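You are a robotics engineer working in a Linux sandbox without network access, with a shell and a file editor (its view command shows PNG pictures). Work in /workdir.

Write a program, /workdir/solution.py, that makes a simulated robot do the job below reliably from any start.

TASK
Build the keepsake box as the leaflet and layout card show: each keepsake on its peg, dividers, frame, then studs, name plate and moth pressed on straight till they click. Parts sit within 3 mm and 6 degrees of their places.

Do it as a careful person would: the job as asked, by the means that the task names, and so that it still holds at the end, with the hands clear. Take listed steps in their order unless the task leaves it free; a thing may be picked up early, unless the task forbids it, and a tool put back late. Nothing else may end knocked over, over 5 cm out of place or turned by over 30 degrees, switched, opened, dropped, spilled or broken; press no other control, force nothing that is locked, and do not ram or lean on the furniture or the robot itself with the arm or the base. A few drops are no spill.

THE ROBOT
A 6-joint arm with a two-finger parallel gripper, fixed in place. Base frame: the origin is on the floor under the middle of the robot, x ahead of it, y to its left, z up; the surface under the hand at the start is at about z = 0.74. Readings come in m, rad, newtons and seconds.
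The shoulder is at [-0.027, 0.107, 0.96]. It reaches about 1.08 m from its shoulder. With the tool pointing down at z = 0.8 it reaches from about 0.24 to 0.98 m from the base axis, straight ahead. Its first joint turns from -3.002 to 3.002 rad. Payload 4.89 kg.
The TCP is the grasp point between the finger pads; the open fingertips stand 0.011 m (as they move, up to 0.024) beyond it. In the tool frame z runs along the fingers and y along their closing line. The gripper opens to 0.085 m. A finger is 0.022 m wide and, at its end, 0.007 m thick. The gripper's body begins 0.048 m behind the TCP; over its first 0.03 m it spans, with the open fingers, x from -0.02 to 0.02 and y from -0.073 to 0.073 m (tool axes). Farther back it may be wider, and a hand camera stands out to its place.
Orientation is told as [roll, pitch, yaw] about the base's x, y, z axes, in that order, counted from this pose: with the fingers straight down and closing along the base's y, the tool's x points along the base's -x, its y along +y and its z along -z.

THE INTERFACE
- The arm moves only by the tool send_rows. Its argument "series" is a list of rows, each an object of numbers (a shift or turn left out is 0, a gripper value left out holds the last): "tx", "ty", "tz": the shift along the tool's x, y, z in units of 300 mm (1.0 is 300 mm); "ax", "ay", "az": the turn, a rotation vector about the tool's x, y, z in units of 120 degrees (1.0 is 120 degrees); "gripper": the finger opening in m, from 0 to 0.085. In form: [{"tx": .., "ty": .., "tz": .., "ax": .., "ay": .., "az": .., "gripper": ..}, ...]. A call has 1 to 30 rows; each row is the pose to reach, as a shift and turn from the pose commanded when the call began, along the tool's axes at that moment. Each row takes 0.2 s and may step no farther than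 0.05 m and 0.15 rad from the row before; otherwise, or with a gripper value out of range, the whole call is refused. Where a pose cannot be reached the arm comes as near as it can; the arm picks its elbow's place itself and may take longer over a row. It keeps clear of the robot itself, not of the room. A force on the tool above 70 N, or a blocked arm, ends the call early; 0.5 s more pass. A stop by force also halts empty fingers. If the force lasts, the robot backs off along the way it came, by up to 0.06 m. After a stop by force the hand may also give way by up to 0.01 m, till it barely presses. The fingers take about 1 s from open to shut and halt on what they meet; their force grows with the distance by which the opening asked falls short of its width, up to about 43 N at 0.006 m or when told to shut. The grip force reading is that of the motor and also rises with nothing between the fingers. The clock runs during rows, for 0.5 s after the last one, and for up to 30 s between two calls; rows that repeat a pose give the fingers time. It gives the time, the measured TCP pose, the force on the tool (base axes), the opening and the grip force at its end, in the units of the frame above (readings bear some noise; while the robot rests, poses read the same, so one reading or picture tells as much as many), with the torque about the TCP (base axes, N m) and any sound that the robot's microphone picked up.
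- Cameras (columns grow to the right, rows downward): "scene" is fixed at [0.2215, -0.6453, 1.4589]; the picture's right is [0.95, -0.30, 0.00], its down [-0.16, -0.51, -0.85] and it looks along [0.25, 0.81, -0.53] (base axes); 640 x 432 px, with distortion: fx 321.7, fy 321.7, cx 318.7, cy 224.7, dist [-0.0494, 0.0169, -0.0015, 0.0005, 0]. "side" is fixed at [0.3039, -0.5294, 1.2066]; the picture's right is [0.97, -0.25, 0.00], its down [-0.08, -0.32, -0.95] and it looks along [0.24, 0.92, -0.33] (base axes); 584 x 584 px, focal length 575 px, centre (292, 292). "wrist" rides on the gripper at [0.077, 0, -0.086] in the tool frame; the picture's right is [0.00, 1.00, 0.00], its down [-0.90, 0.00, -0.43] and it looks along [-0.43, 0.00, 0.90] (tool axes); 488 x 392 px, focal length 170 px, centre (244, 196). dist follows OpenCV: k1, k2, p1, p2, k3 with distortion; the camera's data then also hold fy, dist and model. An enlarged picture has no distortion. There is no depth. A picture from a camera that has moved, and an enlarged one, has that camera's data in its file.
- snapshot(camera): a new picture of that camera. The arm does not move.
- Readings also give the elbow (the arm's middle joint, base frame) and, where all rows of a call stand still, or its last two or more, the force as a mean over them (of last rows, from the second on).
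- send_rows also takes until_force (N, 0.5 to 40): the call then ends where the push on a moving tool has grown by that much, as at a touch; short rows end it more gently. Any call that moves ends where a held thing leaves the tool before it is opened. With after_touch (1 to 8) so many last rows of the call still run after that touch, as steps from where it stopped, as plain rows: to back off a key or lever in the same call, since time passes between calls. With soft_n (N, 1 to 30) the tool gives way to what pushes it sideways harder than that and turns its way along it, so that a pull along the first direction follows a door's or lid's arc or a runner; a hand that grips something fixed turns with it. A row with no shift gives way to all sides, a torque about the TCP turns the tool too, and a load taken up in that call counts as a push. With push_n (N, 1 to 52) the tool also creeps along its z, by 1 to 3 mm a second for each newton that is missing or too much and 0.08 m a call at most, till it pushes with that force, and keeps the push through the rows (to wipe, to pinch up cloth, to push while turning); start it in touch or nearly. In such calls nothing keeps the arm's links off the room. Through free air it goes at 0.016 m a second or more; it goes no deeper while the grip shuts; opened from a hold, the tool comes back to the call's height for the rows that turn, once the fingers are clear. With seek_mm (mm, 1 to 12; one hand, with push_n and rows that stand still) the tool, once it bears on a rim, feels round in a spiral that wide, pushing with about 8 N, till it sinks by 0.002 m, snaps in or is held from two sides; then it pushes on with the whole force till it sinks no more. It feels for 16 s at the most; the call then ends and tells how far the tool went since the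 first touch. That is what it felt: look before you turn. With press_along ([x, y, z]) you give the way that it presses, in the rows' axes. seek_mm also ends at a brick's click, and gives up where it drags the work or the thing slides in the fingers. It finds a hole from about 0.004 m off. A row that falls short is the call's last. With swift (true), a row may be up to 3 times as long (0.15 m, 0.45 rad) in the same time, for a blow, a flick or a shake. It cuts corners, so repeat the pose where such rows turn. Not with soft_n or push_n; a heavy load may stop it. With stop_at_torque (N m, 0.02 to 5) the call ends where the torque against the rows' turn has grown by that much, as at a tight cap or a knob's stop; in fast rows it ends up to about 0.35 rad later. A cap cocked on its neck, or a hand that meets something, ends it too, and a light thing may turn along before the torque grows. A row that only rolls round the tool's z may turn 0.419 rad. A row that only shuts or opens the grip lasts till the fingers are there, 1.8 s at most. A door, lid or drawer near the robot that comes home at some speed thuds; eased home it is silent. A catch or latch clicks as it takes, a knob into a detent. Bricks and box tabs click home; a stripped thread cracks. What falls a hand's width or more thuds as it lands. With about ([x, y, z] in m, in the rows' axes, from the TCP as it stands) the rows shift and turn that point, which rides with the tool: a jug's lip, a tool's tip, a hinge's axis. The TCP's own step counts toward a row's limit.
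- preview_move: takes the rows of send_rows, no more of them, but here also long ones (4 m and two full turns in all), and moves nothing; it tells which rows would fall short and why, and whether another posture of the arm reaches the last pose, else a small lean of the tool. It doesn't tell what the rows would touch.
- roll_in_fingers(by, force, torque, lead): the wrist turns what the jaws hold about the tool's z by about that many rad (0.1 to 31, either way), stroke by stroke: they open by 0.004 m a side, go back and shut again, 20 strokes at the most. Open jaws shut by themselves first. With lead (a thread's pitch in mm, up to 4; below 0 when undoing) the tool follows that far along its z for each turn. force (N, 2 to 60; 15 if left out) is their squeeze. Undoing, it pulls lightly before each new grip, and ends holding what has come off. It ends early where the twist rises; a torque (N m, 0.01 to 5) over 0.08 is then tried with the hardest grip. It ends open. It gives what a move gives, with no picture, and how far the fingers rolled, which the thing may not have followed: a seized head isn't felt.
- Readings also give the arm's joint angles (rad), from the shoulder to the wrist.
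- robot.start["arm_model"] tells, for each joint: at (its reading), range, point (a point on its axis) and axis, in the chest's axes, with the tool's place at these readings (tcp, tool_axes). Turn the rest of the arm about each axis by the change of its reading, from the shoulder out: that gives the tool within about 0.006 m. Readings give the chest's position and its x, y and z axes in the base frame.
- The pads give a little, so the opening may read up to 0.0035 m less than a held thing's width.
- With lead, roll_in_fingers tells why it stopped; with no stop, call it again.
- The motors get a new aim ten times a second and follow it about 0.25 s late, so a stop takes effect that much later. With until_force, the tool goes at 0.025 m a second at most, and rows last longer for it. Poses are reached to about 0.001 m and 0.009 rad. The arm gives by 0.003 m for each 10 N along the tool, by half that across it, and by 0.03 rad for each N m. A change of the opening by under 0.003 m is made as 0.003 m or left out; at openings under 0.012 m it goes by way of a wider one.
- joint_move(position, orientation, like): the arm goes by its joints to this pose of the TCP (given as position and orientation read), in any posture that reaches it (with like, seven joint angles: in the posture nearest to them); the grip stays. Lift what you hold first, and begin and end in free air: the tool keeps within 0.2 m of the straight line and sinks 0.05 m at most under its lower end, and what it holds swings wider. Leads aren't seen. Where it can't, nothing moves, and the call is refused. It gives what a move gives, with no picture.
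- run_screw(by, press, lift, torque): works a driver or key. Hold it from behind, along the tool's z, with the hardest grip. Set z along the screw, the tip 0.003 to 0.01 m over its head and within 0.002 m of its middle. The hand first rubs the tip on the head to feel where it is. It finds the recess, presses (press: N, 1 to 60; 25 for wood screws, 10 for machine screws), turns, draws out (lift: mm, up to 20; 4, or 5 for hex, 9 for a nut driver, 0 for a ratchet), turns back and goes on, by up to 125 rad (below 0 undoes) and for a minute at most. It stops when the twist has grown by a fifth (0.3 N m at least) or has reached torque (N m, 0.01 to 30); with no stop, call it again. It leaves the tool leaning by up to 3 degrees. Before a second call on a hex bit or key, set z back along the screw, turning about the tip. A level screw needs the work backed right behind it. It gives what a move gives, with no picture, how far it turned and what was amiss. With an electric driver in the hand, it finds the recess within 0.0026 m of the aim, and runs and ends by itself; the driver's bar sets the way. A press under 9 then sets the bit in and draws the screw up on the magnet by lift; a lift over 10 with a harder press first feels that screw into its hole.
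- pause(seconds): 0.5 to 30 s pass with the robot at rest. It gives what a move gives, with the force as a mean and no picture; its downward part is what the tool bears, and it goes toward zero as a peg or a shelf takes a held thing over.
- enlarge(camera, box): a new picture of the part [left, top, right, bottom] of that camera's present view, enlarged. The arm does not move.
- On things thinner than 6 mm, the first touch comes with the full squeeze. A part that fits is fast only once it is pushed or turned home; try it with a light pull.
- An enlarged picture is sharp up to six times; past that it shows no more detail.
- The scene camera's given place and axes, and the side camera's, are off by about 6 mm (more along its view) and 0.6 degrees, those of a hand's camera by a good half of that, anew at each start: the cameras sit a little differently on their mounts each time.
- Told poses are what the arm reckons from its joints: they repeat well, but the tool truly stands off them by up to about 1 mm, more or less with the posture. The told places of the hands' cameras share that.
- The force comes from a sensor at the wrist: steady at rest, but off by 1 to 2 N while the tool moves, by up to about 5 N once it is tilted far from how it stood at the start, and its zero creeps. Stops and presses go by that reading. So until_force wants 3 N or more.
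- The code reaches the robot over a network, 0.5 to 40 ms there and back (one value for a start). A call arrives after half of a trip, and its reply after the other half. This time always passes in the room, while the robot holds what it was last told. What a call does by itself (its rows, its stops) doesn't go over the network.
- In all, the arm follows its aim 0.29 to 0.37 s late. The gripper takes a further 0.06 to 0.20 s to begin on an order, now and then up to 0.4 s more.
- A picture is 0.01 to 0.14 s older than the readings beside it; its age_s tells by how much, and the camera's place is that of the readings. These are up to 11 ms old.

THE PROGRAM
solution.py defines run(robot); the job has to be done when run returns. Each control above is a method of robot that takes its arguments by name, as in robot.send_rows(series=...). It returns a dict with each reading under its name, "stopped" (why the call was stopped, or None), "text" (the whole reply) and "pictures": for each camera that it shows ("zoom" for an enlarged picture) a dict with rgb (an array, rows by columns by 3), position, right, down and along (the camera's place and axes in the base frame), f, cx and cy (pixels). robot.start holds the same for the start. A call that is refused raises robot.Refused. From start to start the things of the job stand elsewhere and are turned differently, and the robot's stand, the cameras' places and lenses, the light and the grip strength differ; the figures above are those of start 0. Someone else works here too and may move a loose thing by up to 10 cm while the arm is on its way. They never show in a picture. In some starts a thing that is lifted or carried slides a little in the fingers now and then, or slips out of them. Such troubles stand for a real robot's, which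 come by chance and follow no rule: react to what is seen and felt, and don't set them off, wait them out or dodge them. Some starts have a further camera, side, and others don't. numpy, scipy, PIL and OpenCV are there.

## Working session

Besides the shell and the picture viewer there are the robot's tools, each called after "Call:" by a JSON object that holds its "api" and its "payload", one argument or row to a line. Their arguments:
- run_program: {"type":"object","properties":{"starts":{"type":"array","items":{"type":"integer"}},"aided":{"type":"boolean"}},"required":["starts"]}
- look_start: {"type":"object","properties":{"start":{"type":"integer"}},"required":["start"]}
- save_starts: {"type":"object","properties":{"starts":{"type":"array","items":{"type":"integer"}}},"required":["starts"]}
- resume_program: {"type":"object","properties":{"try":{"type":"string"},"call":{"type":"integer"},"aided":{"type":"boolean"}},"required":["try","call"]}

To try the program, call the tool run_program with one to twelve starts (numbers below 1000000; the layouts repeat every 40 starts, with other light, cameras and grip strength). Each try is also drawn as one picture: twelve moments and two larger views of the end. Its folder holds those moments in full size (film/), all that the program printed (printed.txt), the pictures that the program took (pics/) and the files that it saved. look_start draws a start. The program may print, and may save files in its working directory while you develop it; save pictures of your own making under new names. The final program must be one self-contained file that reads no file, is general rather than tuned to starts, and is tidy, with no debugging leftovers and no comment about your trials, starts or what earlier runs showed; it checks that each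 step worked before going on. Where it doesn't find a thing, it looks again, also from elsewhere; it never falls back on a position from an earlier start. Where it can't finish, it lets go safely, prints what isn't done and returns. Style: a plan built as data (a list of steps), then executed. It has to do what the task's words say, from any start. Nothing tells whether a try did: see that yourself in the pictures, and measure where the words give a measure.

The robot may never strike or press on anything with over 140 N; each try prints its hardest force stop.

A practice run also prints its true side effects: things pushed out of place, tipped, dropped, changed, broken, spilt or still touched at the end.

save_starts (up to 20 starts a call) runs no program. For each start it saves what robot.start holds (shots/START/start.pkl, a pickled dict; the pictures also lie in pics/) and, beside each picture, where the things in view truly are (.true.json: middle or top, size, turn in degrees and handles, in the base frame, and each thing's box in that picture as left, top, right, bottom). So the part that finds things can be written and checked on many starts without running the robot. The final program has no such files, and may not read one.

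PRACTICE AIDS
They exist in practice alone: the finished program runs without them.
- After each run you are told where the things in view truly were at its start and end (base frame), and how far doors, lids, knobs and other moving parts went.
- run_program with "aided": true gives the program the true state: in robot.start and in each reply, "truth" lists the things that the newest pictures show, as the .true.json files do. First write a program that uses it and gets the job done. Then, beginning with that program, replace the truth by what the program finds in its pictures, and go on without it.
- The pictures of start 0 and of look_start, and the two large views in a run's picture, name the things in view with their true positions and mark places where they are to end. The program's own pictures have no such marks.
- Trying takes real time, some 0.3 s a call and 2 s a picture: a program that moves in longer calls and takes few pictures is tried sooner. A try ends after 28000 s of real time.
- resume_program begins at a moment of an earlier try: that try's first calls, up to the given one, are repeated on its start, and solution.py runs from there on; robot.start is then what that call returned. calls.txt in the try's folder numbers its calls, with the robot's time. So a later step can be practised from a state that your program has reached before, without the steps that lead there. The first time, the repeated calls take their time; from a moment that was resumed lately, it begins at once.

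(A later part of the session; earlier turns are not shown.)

```bash
cd /workdir; ls; ls dev; wc -l dev/p*.py; cat dev/build.sh
```

```text
__pycache__
dev
pics
runs
shots
solution.py
start0
a_grasp.py
a_ident.py
a_model.py
a_model2.py
a_rack.py
a_survey.py
a_sv.py
base0.py
build.sh
g1.py
g2.py
g3.py
g4.py
g5.py
g6.py
lg.sh
lib.py
mont.py
p1_core.py
p2_box.py
p3_table.py
p4_kinds.py
p5_bench.py
p6_look.py
p6_search.py
p7_handle.py
p8_build.py
rs.py
shim.py
show.py
sm.sh
t_1.py
t_2.py
t_drop.py
t_goon.py
t_look.py
t_survey.py
t_x.py
v.py
v0.py
x0.npy
x1.npy
  427 dev/p1_core.py
  239 dev/p2_box.py
  124 dev/p3_table.py
  206 dev/p4_kinds.py
  110 dev/p5_bench.py
  209 dev/p6_look.py
  228 dev/p6_search.py
  253 dev/p7_handle.py
  246 dev/p8_build.py
 2042 total
#!/bin/bash
# build.sh [extra files]: concatenates the parts (and extras) into solution.py
cd /workdir/dev; cat p[0-9]_*.py "$@" > ../solution.py; python3 -m py_compile ../solution.py
```

```bash
cd /workdir; cat dev/p1_core.py dev/p2_box.py
```

```text
"""Builds the keepsake box with the hand's camera and the wrist's force sensor.

Lengths are in mm and angles in rad. The box's axes: x along its length, y from its
label toward the leaflet, z up from the middle of its underside.
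"""
from contextlib import suppress
from dataclasses import dataclass, field
from functools import cached_property, lru_cache
from itertools import permutations, product

import cv2
import numpy as np
from scipy.spatial import ConvexHull
from scipy.spatial.transform import Rotation

X, Y, Z = np.eye(3)
DEG = np.pi / 180


class Trouble(Exception):
    """A step did not go as it should; it can be tried again."""


class Stuck(Exception):
    """A step cannot be done."""


# ---------------------------------------------------------------- geometry

def turn(vector):
    return Rotation.from_rotvec(vector).as_matrix()


def rotvec(matrix):
    return Rotation.from_matrix(matrix).as_rotvec()


def wrap(angle, period=2 * np.pi):
    return (angle + period / 2) % period - period / 2


def unit(v):
    return v / np.maximum(np.linalg.norm(v, axis=-1, keepdims=True), 1e-9)


def level(angle):
    """The level direction at this bearing."""
    return np.array([np.cos(angle), np.sin(angle), 0.0])


def bearing(v):
    return np.arctan2(v[1], v[0])


def apart(a, b):
    """The distance between two points, seen from above."""
    return np.hypot(a[0] - b[0], a[1] - b[1])


class Pose:
    """A place p and axes R. `a @ b` chains poses or maps points."""

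    def __init__(self, p=(0, 0, 0), R=None):
        self.p = np.array(p, float)
        self.R = np.eye(3) if R is None else R

    def __matmul__(self, other):
        if isinstance(other, Pose):
            return Pose(self @ other.p, self.R @ other.R)
        return np.asarray(other, float) @ self.R.T + self.p

    def __add__(self, shift):
        return Pose(self.p + shift, self.R)

    def inv(self):
        return Pose(-self.R.T @ self.p, self.R.T)

    def at_height(self, z):
        return Pose((self.p[0], self.p[1], z), self.R)

    @property
    def yaw(self):
        return bearing(self.R[:, 0])

    @property
    def tilt(self):
        return np.arccos(np.clip(self.R[2, 2], -1, 1))


def flat(p, yaw=0.0):
    return Pose(p, turn(yaw * Z))


@dataclass
class Block:
    """A cuboid whose upright edges may be rounded."""
    pose: Pose
    half: np.ndarray
    radius: float = 0.0

    def moved(self, pose):
        return Block(pose @ self.pose, self.half, self.radius)

    def corners(self):
        return self.pose @ (np.array(list(product((-1, 1), repeat=3))) * self.half)

    def skin(self, pitch):
        """Points all over its surface."""
        ticks = [np.linspace(-1, 1, int(np.ceil(2 * h / pitch)) + 1) for h in self.half]
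        grid = np.stack(np.meshgrid(*ticks), -1).reshape(-1, 3)
        points = grid[np.abs(grid).max(1) > 0.999] * self.half
        if self.radius:
            core = np.clip(points[:, :2], self.radius - self.half[:2], self.half[:2] - self.radius)
            over = points[:, :2] - core
            length = np.maximum(np.linalg.norm(over, axis=1, keepdims=True), self.radius)
            points[:, :2] = core + over * self.radius / length
        return self.pose @ points

    def distance(self, points):
        """How far the points are outside it (below 0 inside)."""
        q = np.abs((points - self.pose.p) @ self.pose.R) - self.half
        side = outside(q[..., 0] + self.radius, q[..., 1] + self.radius) - self.radius
        return outside(side, q[..., 2])


def outside(a, b):
    return np.hypot(np.maximum(a, 0), np.maximum(b, 0)) + np.minimum(np.maximum(a, b), 0)


def block(xs, ys, zs, radius=0.0):
    spans = np.array([xs, ys, zs], float)
    return Block(Pose(spans.mean(1)), np.ptp(spans, axis=1) / 2, radius)


def post(x, y, radius, zs):
    return block((x - radius, x + radius), (y - radius, y + radius), zs, radius)


# ---------------------------------------------------------------- the arm and its hand

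DOWN = np.diag([-1.0, 1.0, -1.0])
SHOULDER = np.array([60.0, 0.0, 960.0])
ARM_LENGTH, ARM_OFFSET, WRIST_OFFSET, HAND_LENGTH = 812.0, 134.0, 100.0, 242.0
ROLL_LIMIT = 2.95
CAMERA = Pose((77, 0, -87), np.array([[0, 1, 0], [-0.9027, 0, -0.4303], [-0.4303, 0, 0.9027]]).T)
WIDEST = 85.0


def tool_axes(yaw, lean=0.0, side=0.0):
    """The tool's axes; a lean swings the fingertips away from the camera's side."""
    return Rotation.from_euler("xyz", (side, -lean, yaw)).as_matrix() @ DOWN


def wrist_joints(pose):
    """The middles of the wrist's three joints at this tool pose, from the hand back."""
    last = pose.p - HAND_LENGTH * pose.R[:, 2]
    swing = bearing(last - SHOULDER) - np.arcsin(min(1.0, ARM_OFFSET / apart(last, SHOULDER)))
    left = level(swing + np.pi / 2)
    middle = last + WRIST_OFFSET * unit(np.cross(left, pose.R[:, 2]))
    return np.array([last, middle, middle - ARM_OFFSET * left])


def posture(pose):
    """The arm's bearing, its stretch and the wrist's roll at this tool pose."""
    last, middle, first = wrist_joints(pose)
    link = middle - last
    return (bearing(middle - first) - np.pi / 2, np.linalg.norm(first - SHOULDER),
            np.arctan2(-link @ pose.R[:, 1], link @ pose.R[:, 0]))


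def reachable(pose):
    _, stretch, roll = posture(pose)
    return 250 < stretch < ARM_LENGTH and abs(roll) < ROLL_LIMIT


def within_reach(pose):
    """The pose, drawn toward the robot as far as it has to be."""
    for _ in range(4):
        pose += -max(0.0, posture(pose)[1] - ARM_LENGTH) * level(bearing(pose.p - SHOULDER))
    return pose


def tip_length(gap):
    """How far the fingertips stand beyond the tool point."""
    return np.interp(gap, (0, 24, 40, 62, 85), (23.5, 23.5, 22.2, 17.8, 10.4))


def finger_blocks(gap):
    tip, inner = tip_length(gap), gap / 2
    blocks = []
    for s in (-1, 1):
        blocks += [block((-11, 11), (s * inner, s * (inner + 7.5)), (tip - 38, tip)),
                   block((-11, 11), (s * inner, s * (inner + 13.5)), (tip - 38, tip - 6)),
                   block((-19, 19), (s * inner, s * (inner + 16)), (tip - 56, tip - 38)),
                   block((-14, 14), (s * inner, s * (inner + 34)), (tip - 56, tip - 43)),
                   block((-20, 20), (s * 8, s * (inner / 2 + 44)), (-60, tip - 56))]
    return blocks


BODY_BLOCKS = [block((-20, 20), (-72, 72), (-100, -48)),
               post(0, 0, 39, (-280, -100)),
               block((-56, -30), (-22, 22), (-124, -83)),
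               Block(CAMERA @ Pose((0, 0, -14)), np.array([15.0, 14.0, 13.0]))]


def path(start, goal, step):
    """Poses from start to goal; they stay within the reach of the arm and of its wrist."""
    angles = []
    for pose in (start, goal):
        side, pitch, yaw = Rotation.from_matrix(pose.R @ DOWN).as_euler("xyz")
        swing = posture(pose)[0]
        angles.append(np.array([swing + wrap(yaw - swing), -pitch, side]))
    change = angles[1] - angles[0]
    count = max(1, int(np.ceil(max(np.linalg.norm(goal.p - start.p) / step, np.abs(change).sum() / 0.14))))
    while True:
        poses = [within_reach(Pose(start.p + (goal.p - start.p) * t, tool_axes(*(angles[0] + change * t))))
                 for t in np.arange(1, count + 1) / count]
        if all(np.linalg.norm(b.p - a.p) < 48 for a, b in zip([start] + poses, poses)):
            return poses
        count += 1


class Hand:
    """Moves the tool to poses in the base frame and keeps the latest readings."""

    def __init__(self, robot):
        self.robot, self.clicks, self.holding = robot, 0, False
        self.read(robot.start)
        self.aim = self.pose

    def read(self, reply):
        self.pose = Pose(1000 * np.array(reply["position"]),
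                         Rotation.from_euler("xyz", reply["orientation"]).as_matrix() @ DOWN)
        self.gap = 1000 * reply["finger_gap"]
        self.force = np.array(reply["ft_force"])
        self.clicks += "snap" in reply["text"] or "click" in reply["text"]
        self.stopped = reply["stopped"]
        if self.holding and (self.gap < 1.2 or "left the tool" in reply["text"]):
            self.holding, self.stopped = False, "the part slipped out"

    def send(self, poses, gap=None, **options):
        """Runs through the poses; False if the robot stopped on the way."""
        for first in range(0, len(poses), 20):
            part = poses[first:first + 20]
            rows = []
            for pose in part:
                step = self.aim.inv() @ pose
                values = np.r_[step.p / 300, rotvec(step.R) / (120 * DEG)]
                rows.append(dict(zip(("tx", "ty", "tz", "ax", "ay", "az"), map(float, values))))
                if gap is not None:
                    rows[-1]["gripper"] = float(gap) / 1000
            self.read(self.robot.send_rows(series=rows, **options))
            miss = part[-1].inv() @ self.pose
            far_off = np.linalg.norm(miss.p) > 6 + 0.4 * np.linalg.norm(self.force) or np.linalg.norm(rotvec(miss.R)) > 0.1
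            if far_off and not self.stopped and part[-1] is not self.aim:
                self.stopped = "the arm fell short"
            self.aim = self.pose if self.stopped else part[-1]
            if self.stopped:
                return False
        return True

    def move(self, *goals, step=40, gap=None):
        poses = [self.aim]
        for goal in goals:
            poses += path(poses[-1], goal, step)
        if not self.send(poses[1:] + poses[-1:], gap):
            raise Trouble("a move was stopped: " + self.stopped)

    def settle(self, goal):
        """Goes to the goal exactly. The arm ignores very small steps, so it comes from aside."""
        for _ in range(3):
            aside = Pose(goal.p + 3 * Z, turn(0.025 * Z) @ goal.R)
            self.move(aside, aside, goal)
            self.aim = self.pose
            miss = goal.inv() @ self.pose
            if np.linalg.norm(miss.p) < 0.5 and np.linalg.norm(rotvec(miss.R)) < 0.004:
                break

    def feel(self, goal, force, step=5):
        """Goes slowly toward the goal; True if it met this force before it got there."""
        if self.send(path(self.aim, goal, step), until_force=force):
            return False
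        if "force" not in self.stopped:
            raise Trouble("a move was stopped: " + self.stopped)
        return True

    def seek(self):
        """Feels round in a small spiral till what the tool bears on lets it sink."""
        held = self.holding
        self.read(self.robot.send_rows(series=[{"tz": 0.0}] * 5, push_n=8, seek_mm=3))
        self.aim = self.pose
        if held and not self.holding:
            raise Trouble(self.stopped)

    def ease(self):
        """Takes the pressure off whatever the tool bears on."""
        if np.linalg.norm(self.aim.p - self.pose.p) > 1:
            self.move(self.pose)

    def grip(self, gap):
        """Opens the fingers to this gap; with 0 they shut on what is between them."""
        self.holding = False
        self.send([self.aim], gap)
        self.holding = gap == 0 and self.gap > 2


# ---------------------------------------------------------------- the hand's camera

PICTURE = np.array([488.0, 392.0])
FOCAL = 169.5


class View:
    """One picture with the place it was taken from."""

    def __init__(self, picture, hand, eye):
        self.eye, self.tool, self.gap = eye, hand.pose, hand.gap
        axes = np.array([picture["right"], picture["down"], picture["along"]]).T
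        self.told = Pose(1000 * np.array(picture["position"]), turn(rotvec(axes)))
        self.f = picture["f"]
        self.centre = np.array([picture["cx"], picture["cy"]]) - 0.5
        self.rgb = picture["rgb"]
        self.smooth = cv2.GaussianBlur(self.rgb.astype(np.float32), (0, 0), 0.8)
        self.open = np.ones(self.rgb.shape[:2], np.uint8)
        for part in finger_blocks(hand.gap) + BODY_BLOCKS[:1]:
            self.cover(Block(self.tool @ part.pose, part.half + 1.0).corners())

    @property
    def pose(self):
        return self.told @ self.eye.error

    def cover(self, corners):
        """Marks what lies behind this convex body as hidden."""
        hull = cv2.convexHull(np.clip(self.project(corners), -3e4, 3e4).astype(np.int32))
        cv2.fillConvexPoly(self.open, hull, 0)

    def project(self, points):
        pose = self.pose
        q = (np.asarray(points) - pose.p) @ pose.R
        return self.centre + self.f * q[..., :2] / np.maximum(q[..., 2:], 1.0)

    def scale(self, point):
        """Pixels to a mm at this point."""
        pose = self.pose
        return self.f / max((point - pose.p) @ pose.R[:, 2], 1.0)

    def sample(self, uv, image=None):
        uv = np.asarray(uv, np.float32)
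        grid = uv.reshape(-1, uv.shape[-2], 2)
        values = cv2.remap(self.smooth if image is None else image, grid, None, cv2.INTER_LINEAR)
        return values.reshape(uv.shape[:-1] + values.shape[2:])

    def sees(self, uv):
        return self.sample(uv, self.open) > 0

    def edges(self, uv, normals, reach, key=None):
        """The strongest edge along each normal within reach. With a key, the colour
        weighted by it has to fall along the normal."""
        steps = np.linspace(-1, 1, 2 * int(min(reach, 15) * 2 + 2) + 1) * (reach + 1)
        line = uv[:, None] + steps[:, None] * normals[:, None]
        along = normals[:, None, ::-1] * (1, -1)
        colours = sum(self.sample(line + k * along) for k in (-1.2, 0, 1.2)) / 3
        fall = (colours[:, :-2] - colours[:, 2:]) / (steps[2] - steps[0])
        strength = np.linalg.norm(fall, axis=2) if key is None else fall @ unit(np.array(key, float))
        steps = steps[1:-1]
        best = 1 + np.argmax((strength * np.exp(-0.5 * (steps / reach) ** 2))[:, 1:-1], 1)
        a, b, c = (strength[np.arange(len(uv)), best + k] for k in (-1, 0, 1))
        peak = np.clip(0.5 * (a - c) / np.minimum(a - 2 * b + c, -1e-6), -1, 1)
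        offset = steps[best] + peak * (steps[1] - steps[0])
        seen = self.sees(line).all(1)
        return uv + offset[:, None] * normals, seen, seen & (b > 2.5) & (b >= a) & (b >= c)


@dataclass
class Sheet:
    """A level grid of square cells around a pose, to see pictures from above."""
    pose: Pose
    size: tuple
    cell: float

    def point(self, column, row):
        shape = np.array(self.size) // self.cell
        x, y = (column - (shape[0] - 1) / 2) * self.cell, (row - (shape[1] - 1) / 2) * self.cell
        return self.pose @ np.stack([x, y, np.zeros_like(x)], -1)

    def points(self):
        return self.point(*np.meshgrid(*(np.arange(s // self.cell) for s in self.size)))

    def value(self, image, point):
        """What an image on this grid holds at the point; 0 beyond the grid."""
        column, row = ((self.pose.inv() @ point)[:2] + np.array(self.size) / 2) // self.cell
        return image[int(row), int(column)] if 0 <= row < image.shape[0] and 0 <= column < image.shape[1] else 0

    def draw(self, view):
        """The view's colours on the grid, and which cells it shows."""
        uv = view.project(self.points())
        return view.sample(uv), view.sample(uv, cv2.erode(view.open, np.ones((3, 3)), borderValue=0)) > 0


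class Eye:
    """The hand's camera; `error` is how it truly sits, counted from how it is told."""

    def __init__(self, robot, hand):
        self.robot, self.hand = robot, hand
        self.error = Pose()

    def wide(self):
        return View(self.robot.snapshot(camera="wrist")["pictures"]["wrist"], self.hand, self)

    def close(self, points):
        """An enlarged picture that takes in these points."""
        q = (self.hand.pose @ CAMERA @ self.error).inv() @ np.array(points)
        uv = np.clip(PICTURE / 2 + FOCAL * q[:, :2] / np.maximum(q[:, 2:], 1.0), 0, PICTURE)
        half = PICTURE / 2 * np.clip((np.ptp(uv, axis=0) / PICTURE).max(), 1 / 6, 0.98)
        middle = np.clip((uv.min(0) + uv.max(0)) / 2, half, PICTURE - half)
        box = [float(v) for v in np.r_[middle - half, middle + half]]
        return View(self.robot.enlarge(camera="wrist", box=box)["pictures"]["zoom"], self.hand, self)

    def near(self, point, radius):
        return self.close(point + radius * np.r_[np.eye(3)[:2], -np.eye(3)[:2]])


def camera_at(point, axes):
    """The tool pose with these axes that puts the camera at this point."""
    return Pose(point - axes @ CAMERA.p, axes)


# ---------------------------------------------------------------- fitting shapes to pictures

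class Wire:
    """Straight edges of a thing, each as (from, to, outward direction)."""

    def __init__(self, lines, key=None, pitch=4.0):
        self.key = key
        rows = []
        for a, b, out in lines:
            a, b = np.array(a, float), np.array(b, float)
            count = max(3, int(np.linalg.norm(b - a) / pitch))
            rows += [(a + (b - a) * t, unit(b - a), out) for t in (np.arange(count) + 0.5) / count]
        self.points, self.tangents, self.outward = np.array(rows, float).transpose(1, 0, 2)

    def outline(self, view, pose):
        """Points on its edges, and their outward normals in the picture."""
        uv = view.project(pose @ self.points)
        along = unit(view.project(pose @ (self.points + 0.1 * self.tangents)) - uv)
        normals = along[:, ::-1] * (1, -1)
        outward = view.project(pose @ (self.points + 0.1 * self.outward)) - uv
        return self.points, normals * np.sign((normals * outward).sum(1, keepdims=True))


class Body:
    """A thing made of convex pieces, each given by its corners."""

    def __init__(self, pieces, key=None, pitch=1.0, above=-1.0):
        self.pieces, self.key, self.pitch, self.above = [np.array(p, float) for p in pieces], key, pitch, above
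        self.points = np.vstack(self.pieces)

    @cached_property
    def skin(self):
        """Points about a mm apart all over its surface."""
        points = []
        for a, b, c in np.vstack([piece[ConvexHull(piece).simplices] for piece in self.pieces]):
            n = int(np.linalg.norm([b - a, c - b, a - c], axis=1).max()) + 1
            points += [a + (i * (b - a) + j * (c - a)) / n for i in range(n + 1) for j in range(n + 1 - i)]
        return np.array(points)[np.unique(np.round(np.array(points) / 1.2), axis=0, return_index=True)[1]]

    def hulls(self, view, pose):
        for piece in self.pieces:
            uv = np.clip(view.project(pose @ piece), -3e3, 3e3).astype(np.float32)
            ring = cv2.convexHull(uv, returnPoints=False)[:, 0]
            yield piece[ring], uv[ring]

    def mask(self, view, pose):
        mask = np.zeros(view.open.shape, np.uint8)
        for _, uv in self.hulls(view, pose):
            cv2.fillConvexPoly(mask, np.round(uv * 8).astype(np.int32), 1, shift=3)
        return mask

    def outline(self, view, pose):
        """Points on its silhouette, and their outward normals in the picture."""
        points, normals = [], []
        for corners, uv in self.hulls(view, pose):
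            sides = np.roll(uv, -1, 0) - uv
            run = np.r_[0, np.cumsum(np.linalg.norm(sides, axis=1))]
            at = np.arange(0, run[-1], self.pitch * view.scale(pose.p))
            i = np.searchsorted(run, at, "right") - 1
            t = ((at - run[i]) / (run[i + 1] - run[i]))[:, None]
            points.append(corners[i] * (1 - t) + np.roll(corners, -1, 0)[i] * t)
            normals.append(unit(sides[i])[:, ::-1] * (1, -1))
        points, normals = np.vstack(points), np.vstack(normals)
        outer = view.sample(view.project(pose @ points) + 1.6 * normals, self.mask(view, pose)) == 0
        outer &= points[:, 2] > self.above
        return points[outer], normals[outer]


def rectangle(hx, hy, z, sign=1, trim=0.0):
    """A level rectangle's sides; with sign -1 the thing lies outside it."""
    return ([((trim - hx, s * hy, z), (hx - trim, s * hy, z), sign * s * Y) for s in (-1, 1)] +
            [((s * hx, trim - hy, z), (s * hx, hy - trim, z), sign * s * X) for s in (-1, 1)])


def prism(plan, zs):
    return [(x, y, z) for x, y in plan for z in zs]


def lathe(profile, lobes=0.0, **options):
    """A round body from its (radius, height) pairs; six lobes may stand out by a share of the radius."""
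    rings = [[r * (1 + lobes * (z > 0) * np.cos(6 * a)) * level(a) + z * Z for a in np.arange(48) * np.pi / 24]
             for r, z in profile]
    return Body([np.vstack(pair) for pair in zip(rings, rings[1:])], **options)


def nudged(pose, change):
    """The pose shifted by change[:3] and turned about itself by change[3:] in hundredths."""
    return Pose(pose.p + change[:3], turn(change[3:] / 100) @ pose.R)


class Match:
    """The edges that one view shows near a shape's outline."""

    def __init__(self, view, shape, pose, reach):
        points, normals = shape.outline(view, pose)
        self.view, self.scale = view, view.scale(pose.p)
        edges, seen, good = view.edges(view.project(pose @ points), normals,
                                       max(reach * self.scale, 1.5), shape.key)
        self.points, self.normals, self.edges = points[good], normals[good], edges[good]
        self.seen = seen.sum()

    def misses(self, pose):
        """How far the edges lie outside the outline, in mm."""
        return ((self.edges - self.view.project(pose @ self.points)) * self.normals).sum(1) / self.scale


def solve(misses, count, scale):
    """Gauss-Newton steps from zero in which misses well over the scale count little."""
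    x = np.zeros(count)
    base = misses(x)
    slopes = np.array([misses(0.01 * e) - base for e in np.eye(count)]).T / 0.01
    for soft in (4, 2, 1, 1, 1):
        weighted = slopes.T / (1 + (base / (soft * scale)) ** 2)
        x -= np.linalg.solve(weighted @ slopes + 0.02 * np.eye(count), weighted @ base + 0.02 * x)
        base = misses(x)
    return x


def fit(views, shape, pose, freedom, reaches):
    """Lays the shape's outline on the edges in the views. `freedom` holds the changes
    allowed, one a row. Gives the pose and the share of the visible outline that fits."""
    for reach in reaches:
        matches = [Match(view, shape, pose, reach) for view in views]
        if sum(len(m.points) for m in matches) < 8:
            return pose, 0.0
        change = solve(lambda x: np.concatenate([m.misses(nudged(pose, x @ freedom)) for m in matches]),
                       len(freedom), reach / 5)
        pose = nudged(pose, change @ freedom)
    close = sum((np.abs(m.misses(pose)) < max(0.5, 0.7 / m.scale)).sum() for m in matches)
    return pose, close / sum(m.seen for m in matches)


def best_fit(views, shape, poses, freedom, reaches):
    return max((fit(views, shape, pose, freedom, reaches) for pose in poses), key=lambda found: found[1])


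def fine_fit(view, shape, pose, freedom, spread=2):
    """Fits from several starts along the line of sight, where inner edges could mislead."""
    ahead = level(bearing(pose.p - view.pose.p))
    return best_fit([view], shape, [pose + k * ahead for k in sorted(range(-spread, spread + 1), key=abs)],
                    freedom, (1.2, 0.7, 0.7))


def around(pose, step):
    return [pose + pose.R @ (x, y, 0) for x, y in product((0, -step, step), repeat=2)]


FREE = np.eye(6)
SLIDE, SLIDE_AND_TURN, STAY_LEVEL = FREE[:2], FREE[[0, 1, 5]], FREE[[0, 1, 2, 5]]


def spot(sheet, feature, pattern, reach, yaws):
    """Where on the sheet the feature looks most like pattern(x, y), which is nan where
    it does not matter. Gives that pose and the likeness."""
    n = int(reach / sheet.cell)
    x, y = np.meshgrid(*[np.arange(-n, n + 1) * sheet.cell] * 2)
    feature = cv2.copyMakeBorder(feature.astype(np.float32), n, n, n, n, cv2.BORDER_REPLICATE)
    best = (sheet.pose, -1.0)
    for yaw in yaws:
        wanted = pattern(x * np.cos(yaw) + y * np.sin(yaw), y * np.cos(yaw) - x * np.sin(yaw))
        known = np.isfinite(wanted).astype(np.float32)
        wanted = np.nan_to_num(wanted - np.nanmean(wanted)).astype(np.float32)
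        total, square, common = (cv2.matchTemplate(a, b, cv2.TM_CCORR)
                                 for a, b in ((feature, known), (feature ** 2, known), (feature, wanted)))
        spread = np.maximum(square - total ** 2 / known.sum(), 0) + 0.05 * feature.var() * known.sum()
        _, score, _, (column, row) = cv2.minMaxLoc(common / np.sqrt(spread * (wanted ** 2).sum()))
        if score > best[1]:
            best = (flat(sheet.point(np.array(column), np.array(row)), sheet.pose.yaw + yaw), score)
    return best


# ---------------------------------------------------------------- the box

TABLE = 740.0
FLOOR, RIM, PEG_TOP, FRAME_TOP, PIN_TOP = 6.0, 37.5, 14.5, 49.5, 57.5
BOX_RIM = Wire(rectangle(111, 91, RIM, trim=4) + rectangle(95, 75, RIM, sign=-1, trim=4), key=(0, 0, 1))
BOX_CORNERS = block((-124, 124), (-104, 104), (RIM, RIM)).corners()
PINS = list(product((-100, 0, 100), (-80, 80)))
PEGS = list(product((-64, 0, 64), (-51, 0, 51)))
BOX_WALLS = ([block((-111, 111), (s * 75, s * 91), (0, RIM)) for s in (-1, 1)] +
             [block((s * 95, s * 111), (-91, 91), (0, RIM)) for s in (-1, 1)])
BOX_BLOCKS = (BOX_WALLS + [block((-111, 111), (-91, 91), (0, FLOOR))] +
              [block((-61, 61), (s * 91, s * 105), (0, 9)) for s in (-1, 1)] +
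              [block((s * 111, s * 125), (-41, 41), (0, 9)) for s in (-1, 1)] +
              [post(x, y, 2.5, (RIM, PIN_TOP)) for x, y in PINS] +
              [post(x, y, 2.5, (FLOOR, PEG_TOP)) for x, y in PEGS])
PEG = lathe([(2.5, -8.5), (2.5, -1.5), (1.5, 0)], key=(0, 0, -1), pitch=0.4, above=-7)
PIN = lathe([(2.5, -8.5), (2.5, -1.5), (1.5, 0)], key=(1, 0, -1), pitch=0.4, above=-6)
HIGH = 410.0


def rim_pattern(x, y):
    out = np.maximum(np.abs(x) - 111, np.abs(y) - 91)
    return np.where(out < 25, np.interp(out, (-22, -14, -2, 2), (0.6, 1, 1, 0)), np.nan)


def spot_box(view):
    """The best match for the box's white rim in a view, and the likeness."""
    sheet = Sheet(Pose((*view.pose.p[:2], TABLE + RIM)), (1000, 1000), 4.0)
    colours, shown = sheet.draw(view)
    pale = np.sqrt(colours.min(2))
    rim, score = spot(sheet, np.where(shown, pale, np.median(pale[shown])), rim_pattern, 170,
                      np.arange(0, 180, 3) * DEG)
    return rim.at_height(TABLE), score


def find_box(hand, eye):
    """Looks down from high up, farther and farther to the sides, till it sees the box."""
    start = bearing(hand.pose.p)
    hand.move(hand.pose.at_height(max(hand.pose.p[2], TABLE + HIGH + CAMERA.p[2])))
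    for radius, swing in product((600, 480), (0, -25, 25, -50, 50, -75, 75)):
        way = start + swing * DEG
        hand.move(camera_at(radius * level(way) + (TABLE + HIGH) * Z, tool_axes(way)))
        box, score = spot_box(eye.wide())
        if score > 0.5:
            box, share = best_fit([eye.close(box @ BOX_CORNERS)], BOX_RIM, around(box, 6), STAY_LEVEL, (7, 4, 2))
            if share > 0.6:
                return flat((*box.p[:2], TABLE), box.yaw + np.pi * (box.R[:, 1] @ box.p < 0))
    raise Trouble("the box was not found")


def calibrate(eye, views, box):
    """Finds how the camera sits, and the box's exact pose, from several views of the rim."""
    seen_at = [best_fit([view], BOX_RIM, around(box, 8), STAY_LEVEL, (7, 4, 2))[0] for view in views]
    for reach in (2.5, 1.5, 1.0):
        matches = [Match(view, BOX_RIM, pose, reach) for view, pose in zip(views, seen_at)]
        error = eye.error

        def misses(x):
            eye.error = nudged(error, x[:6])
            trial = nudged(box, x[6:10] @ STAY_LEVEL)
            return np.concatenate([m.misses(trial) - x[10] for m in matches])

        x = solve(misses, 11, reach ** 2 / 5)
        eye.error, box = nudged(error, x[:6]), nudged(box, x[6:10] @ STAY_LEVEL)
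        seen_at = [box] * len(views)
    return box
```

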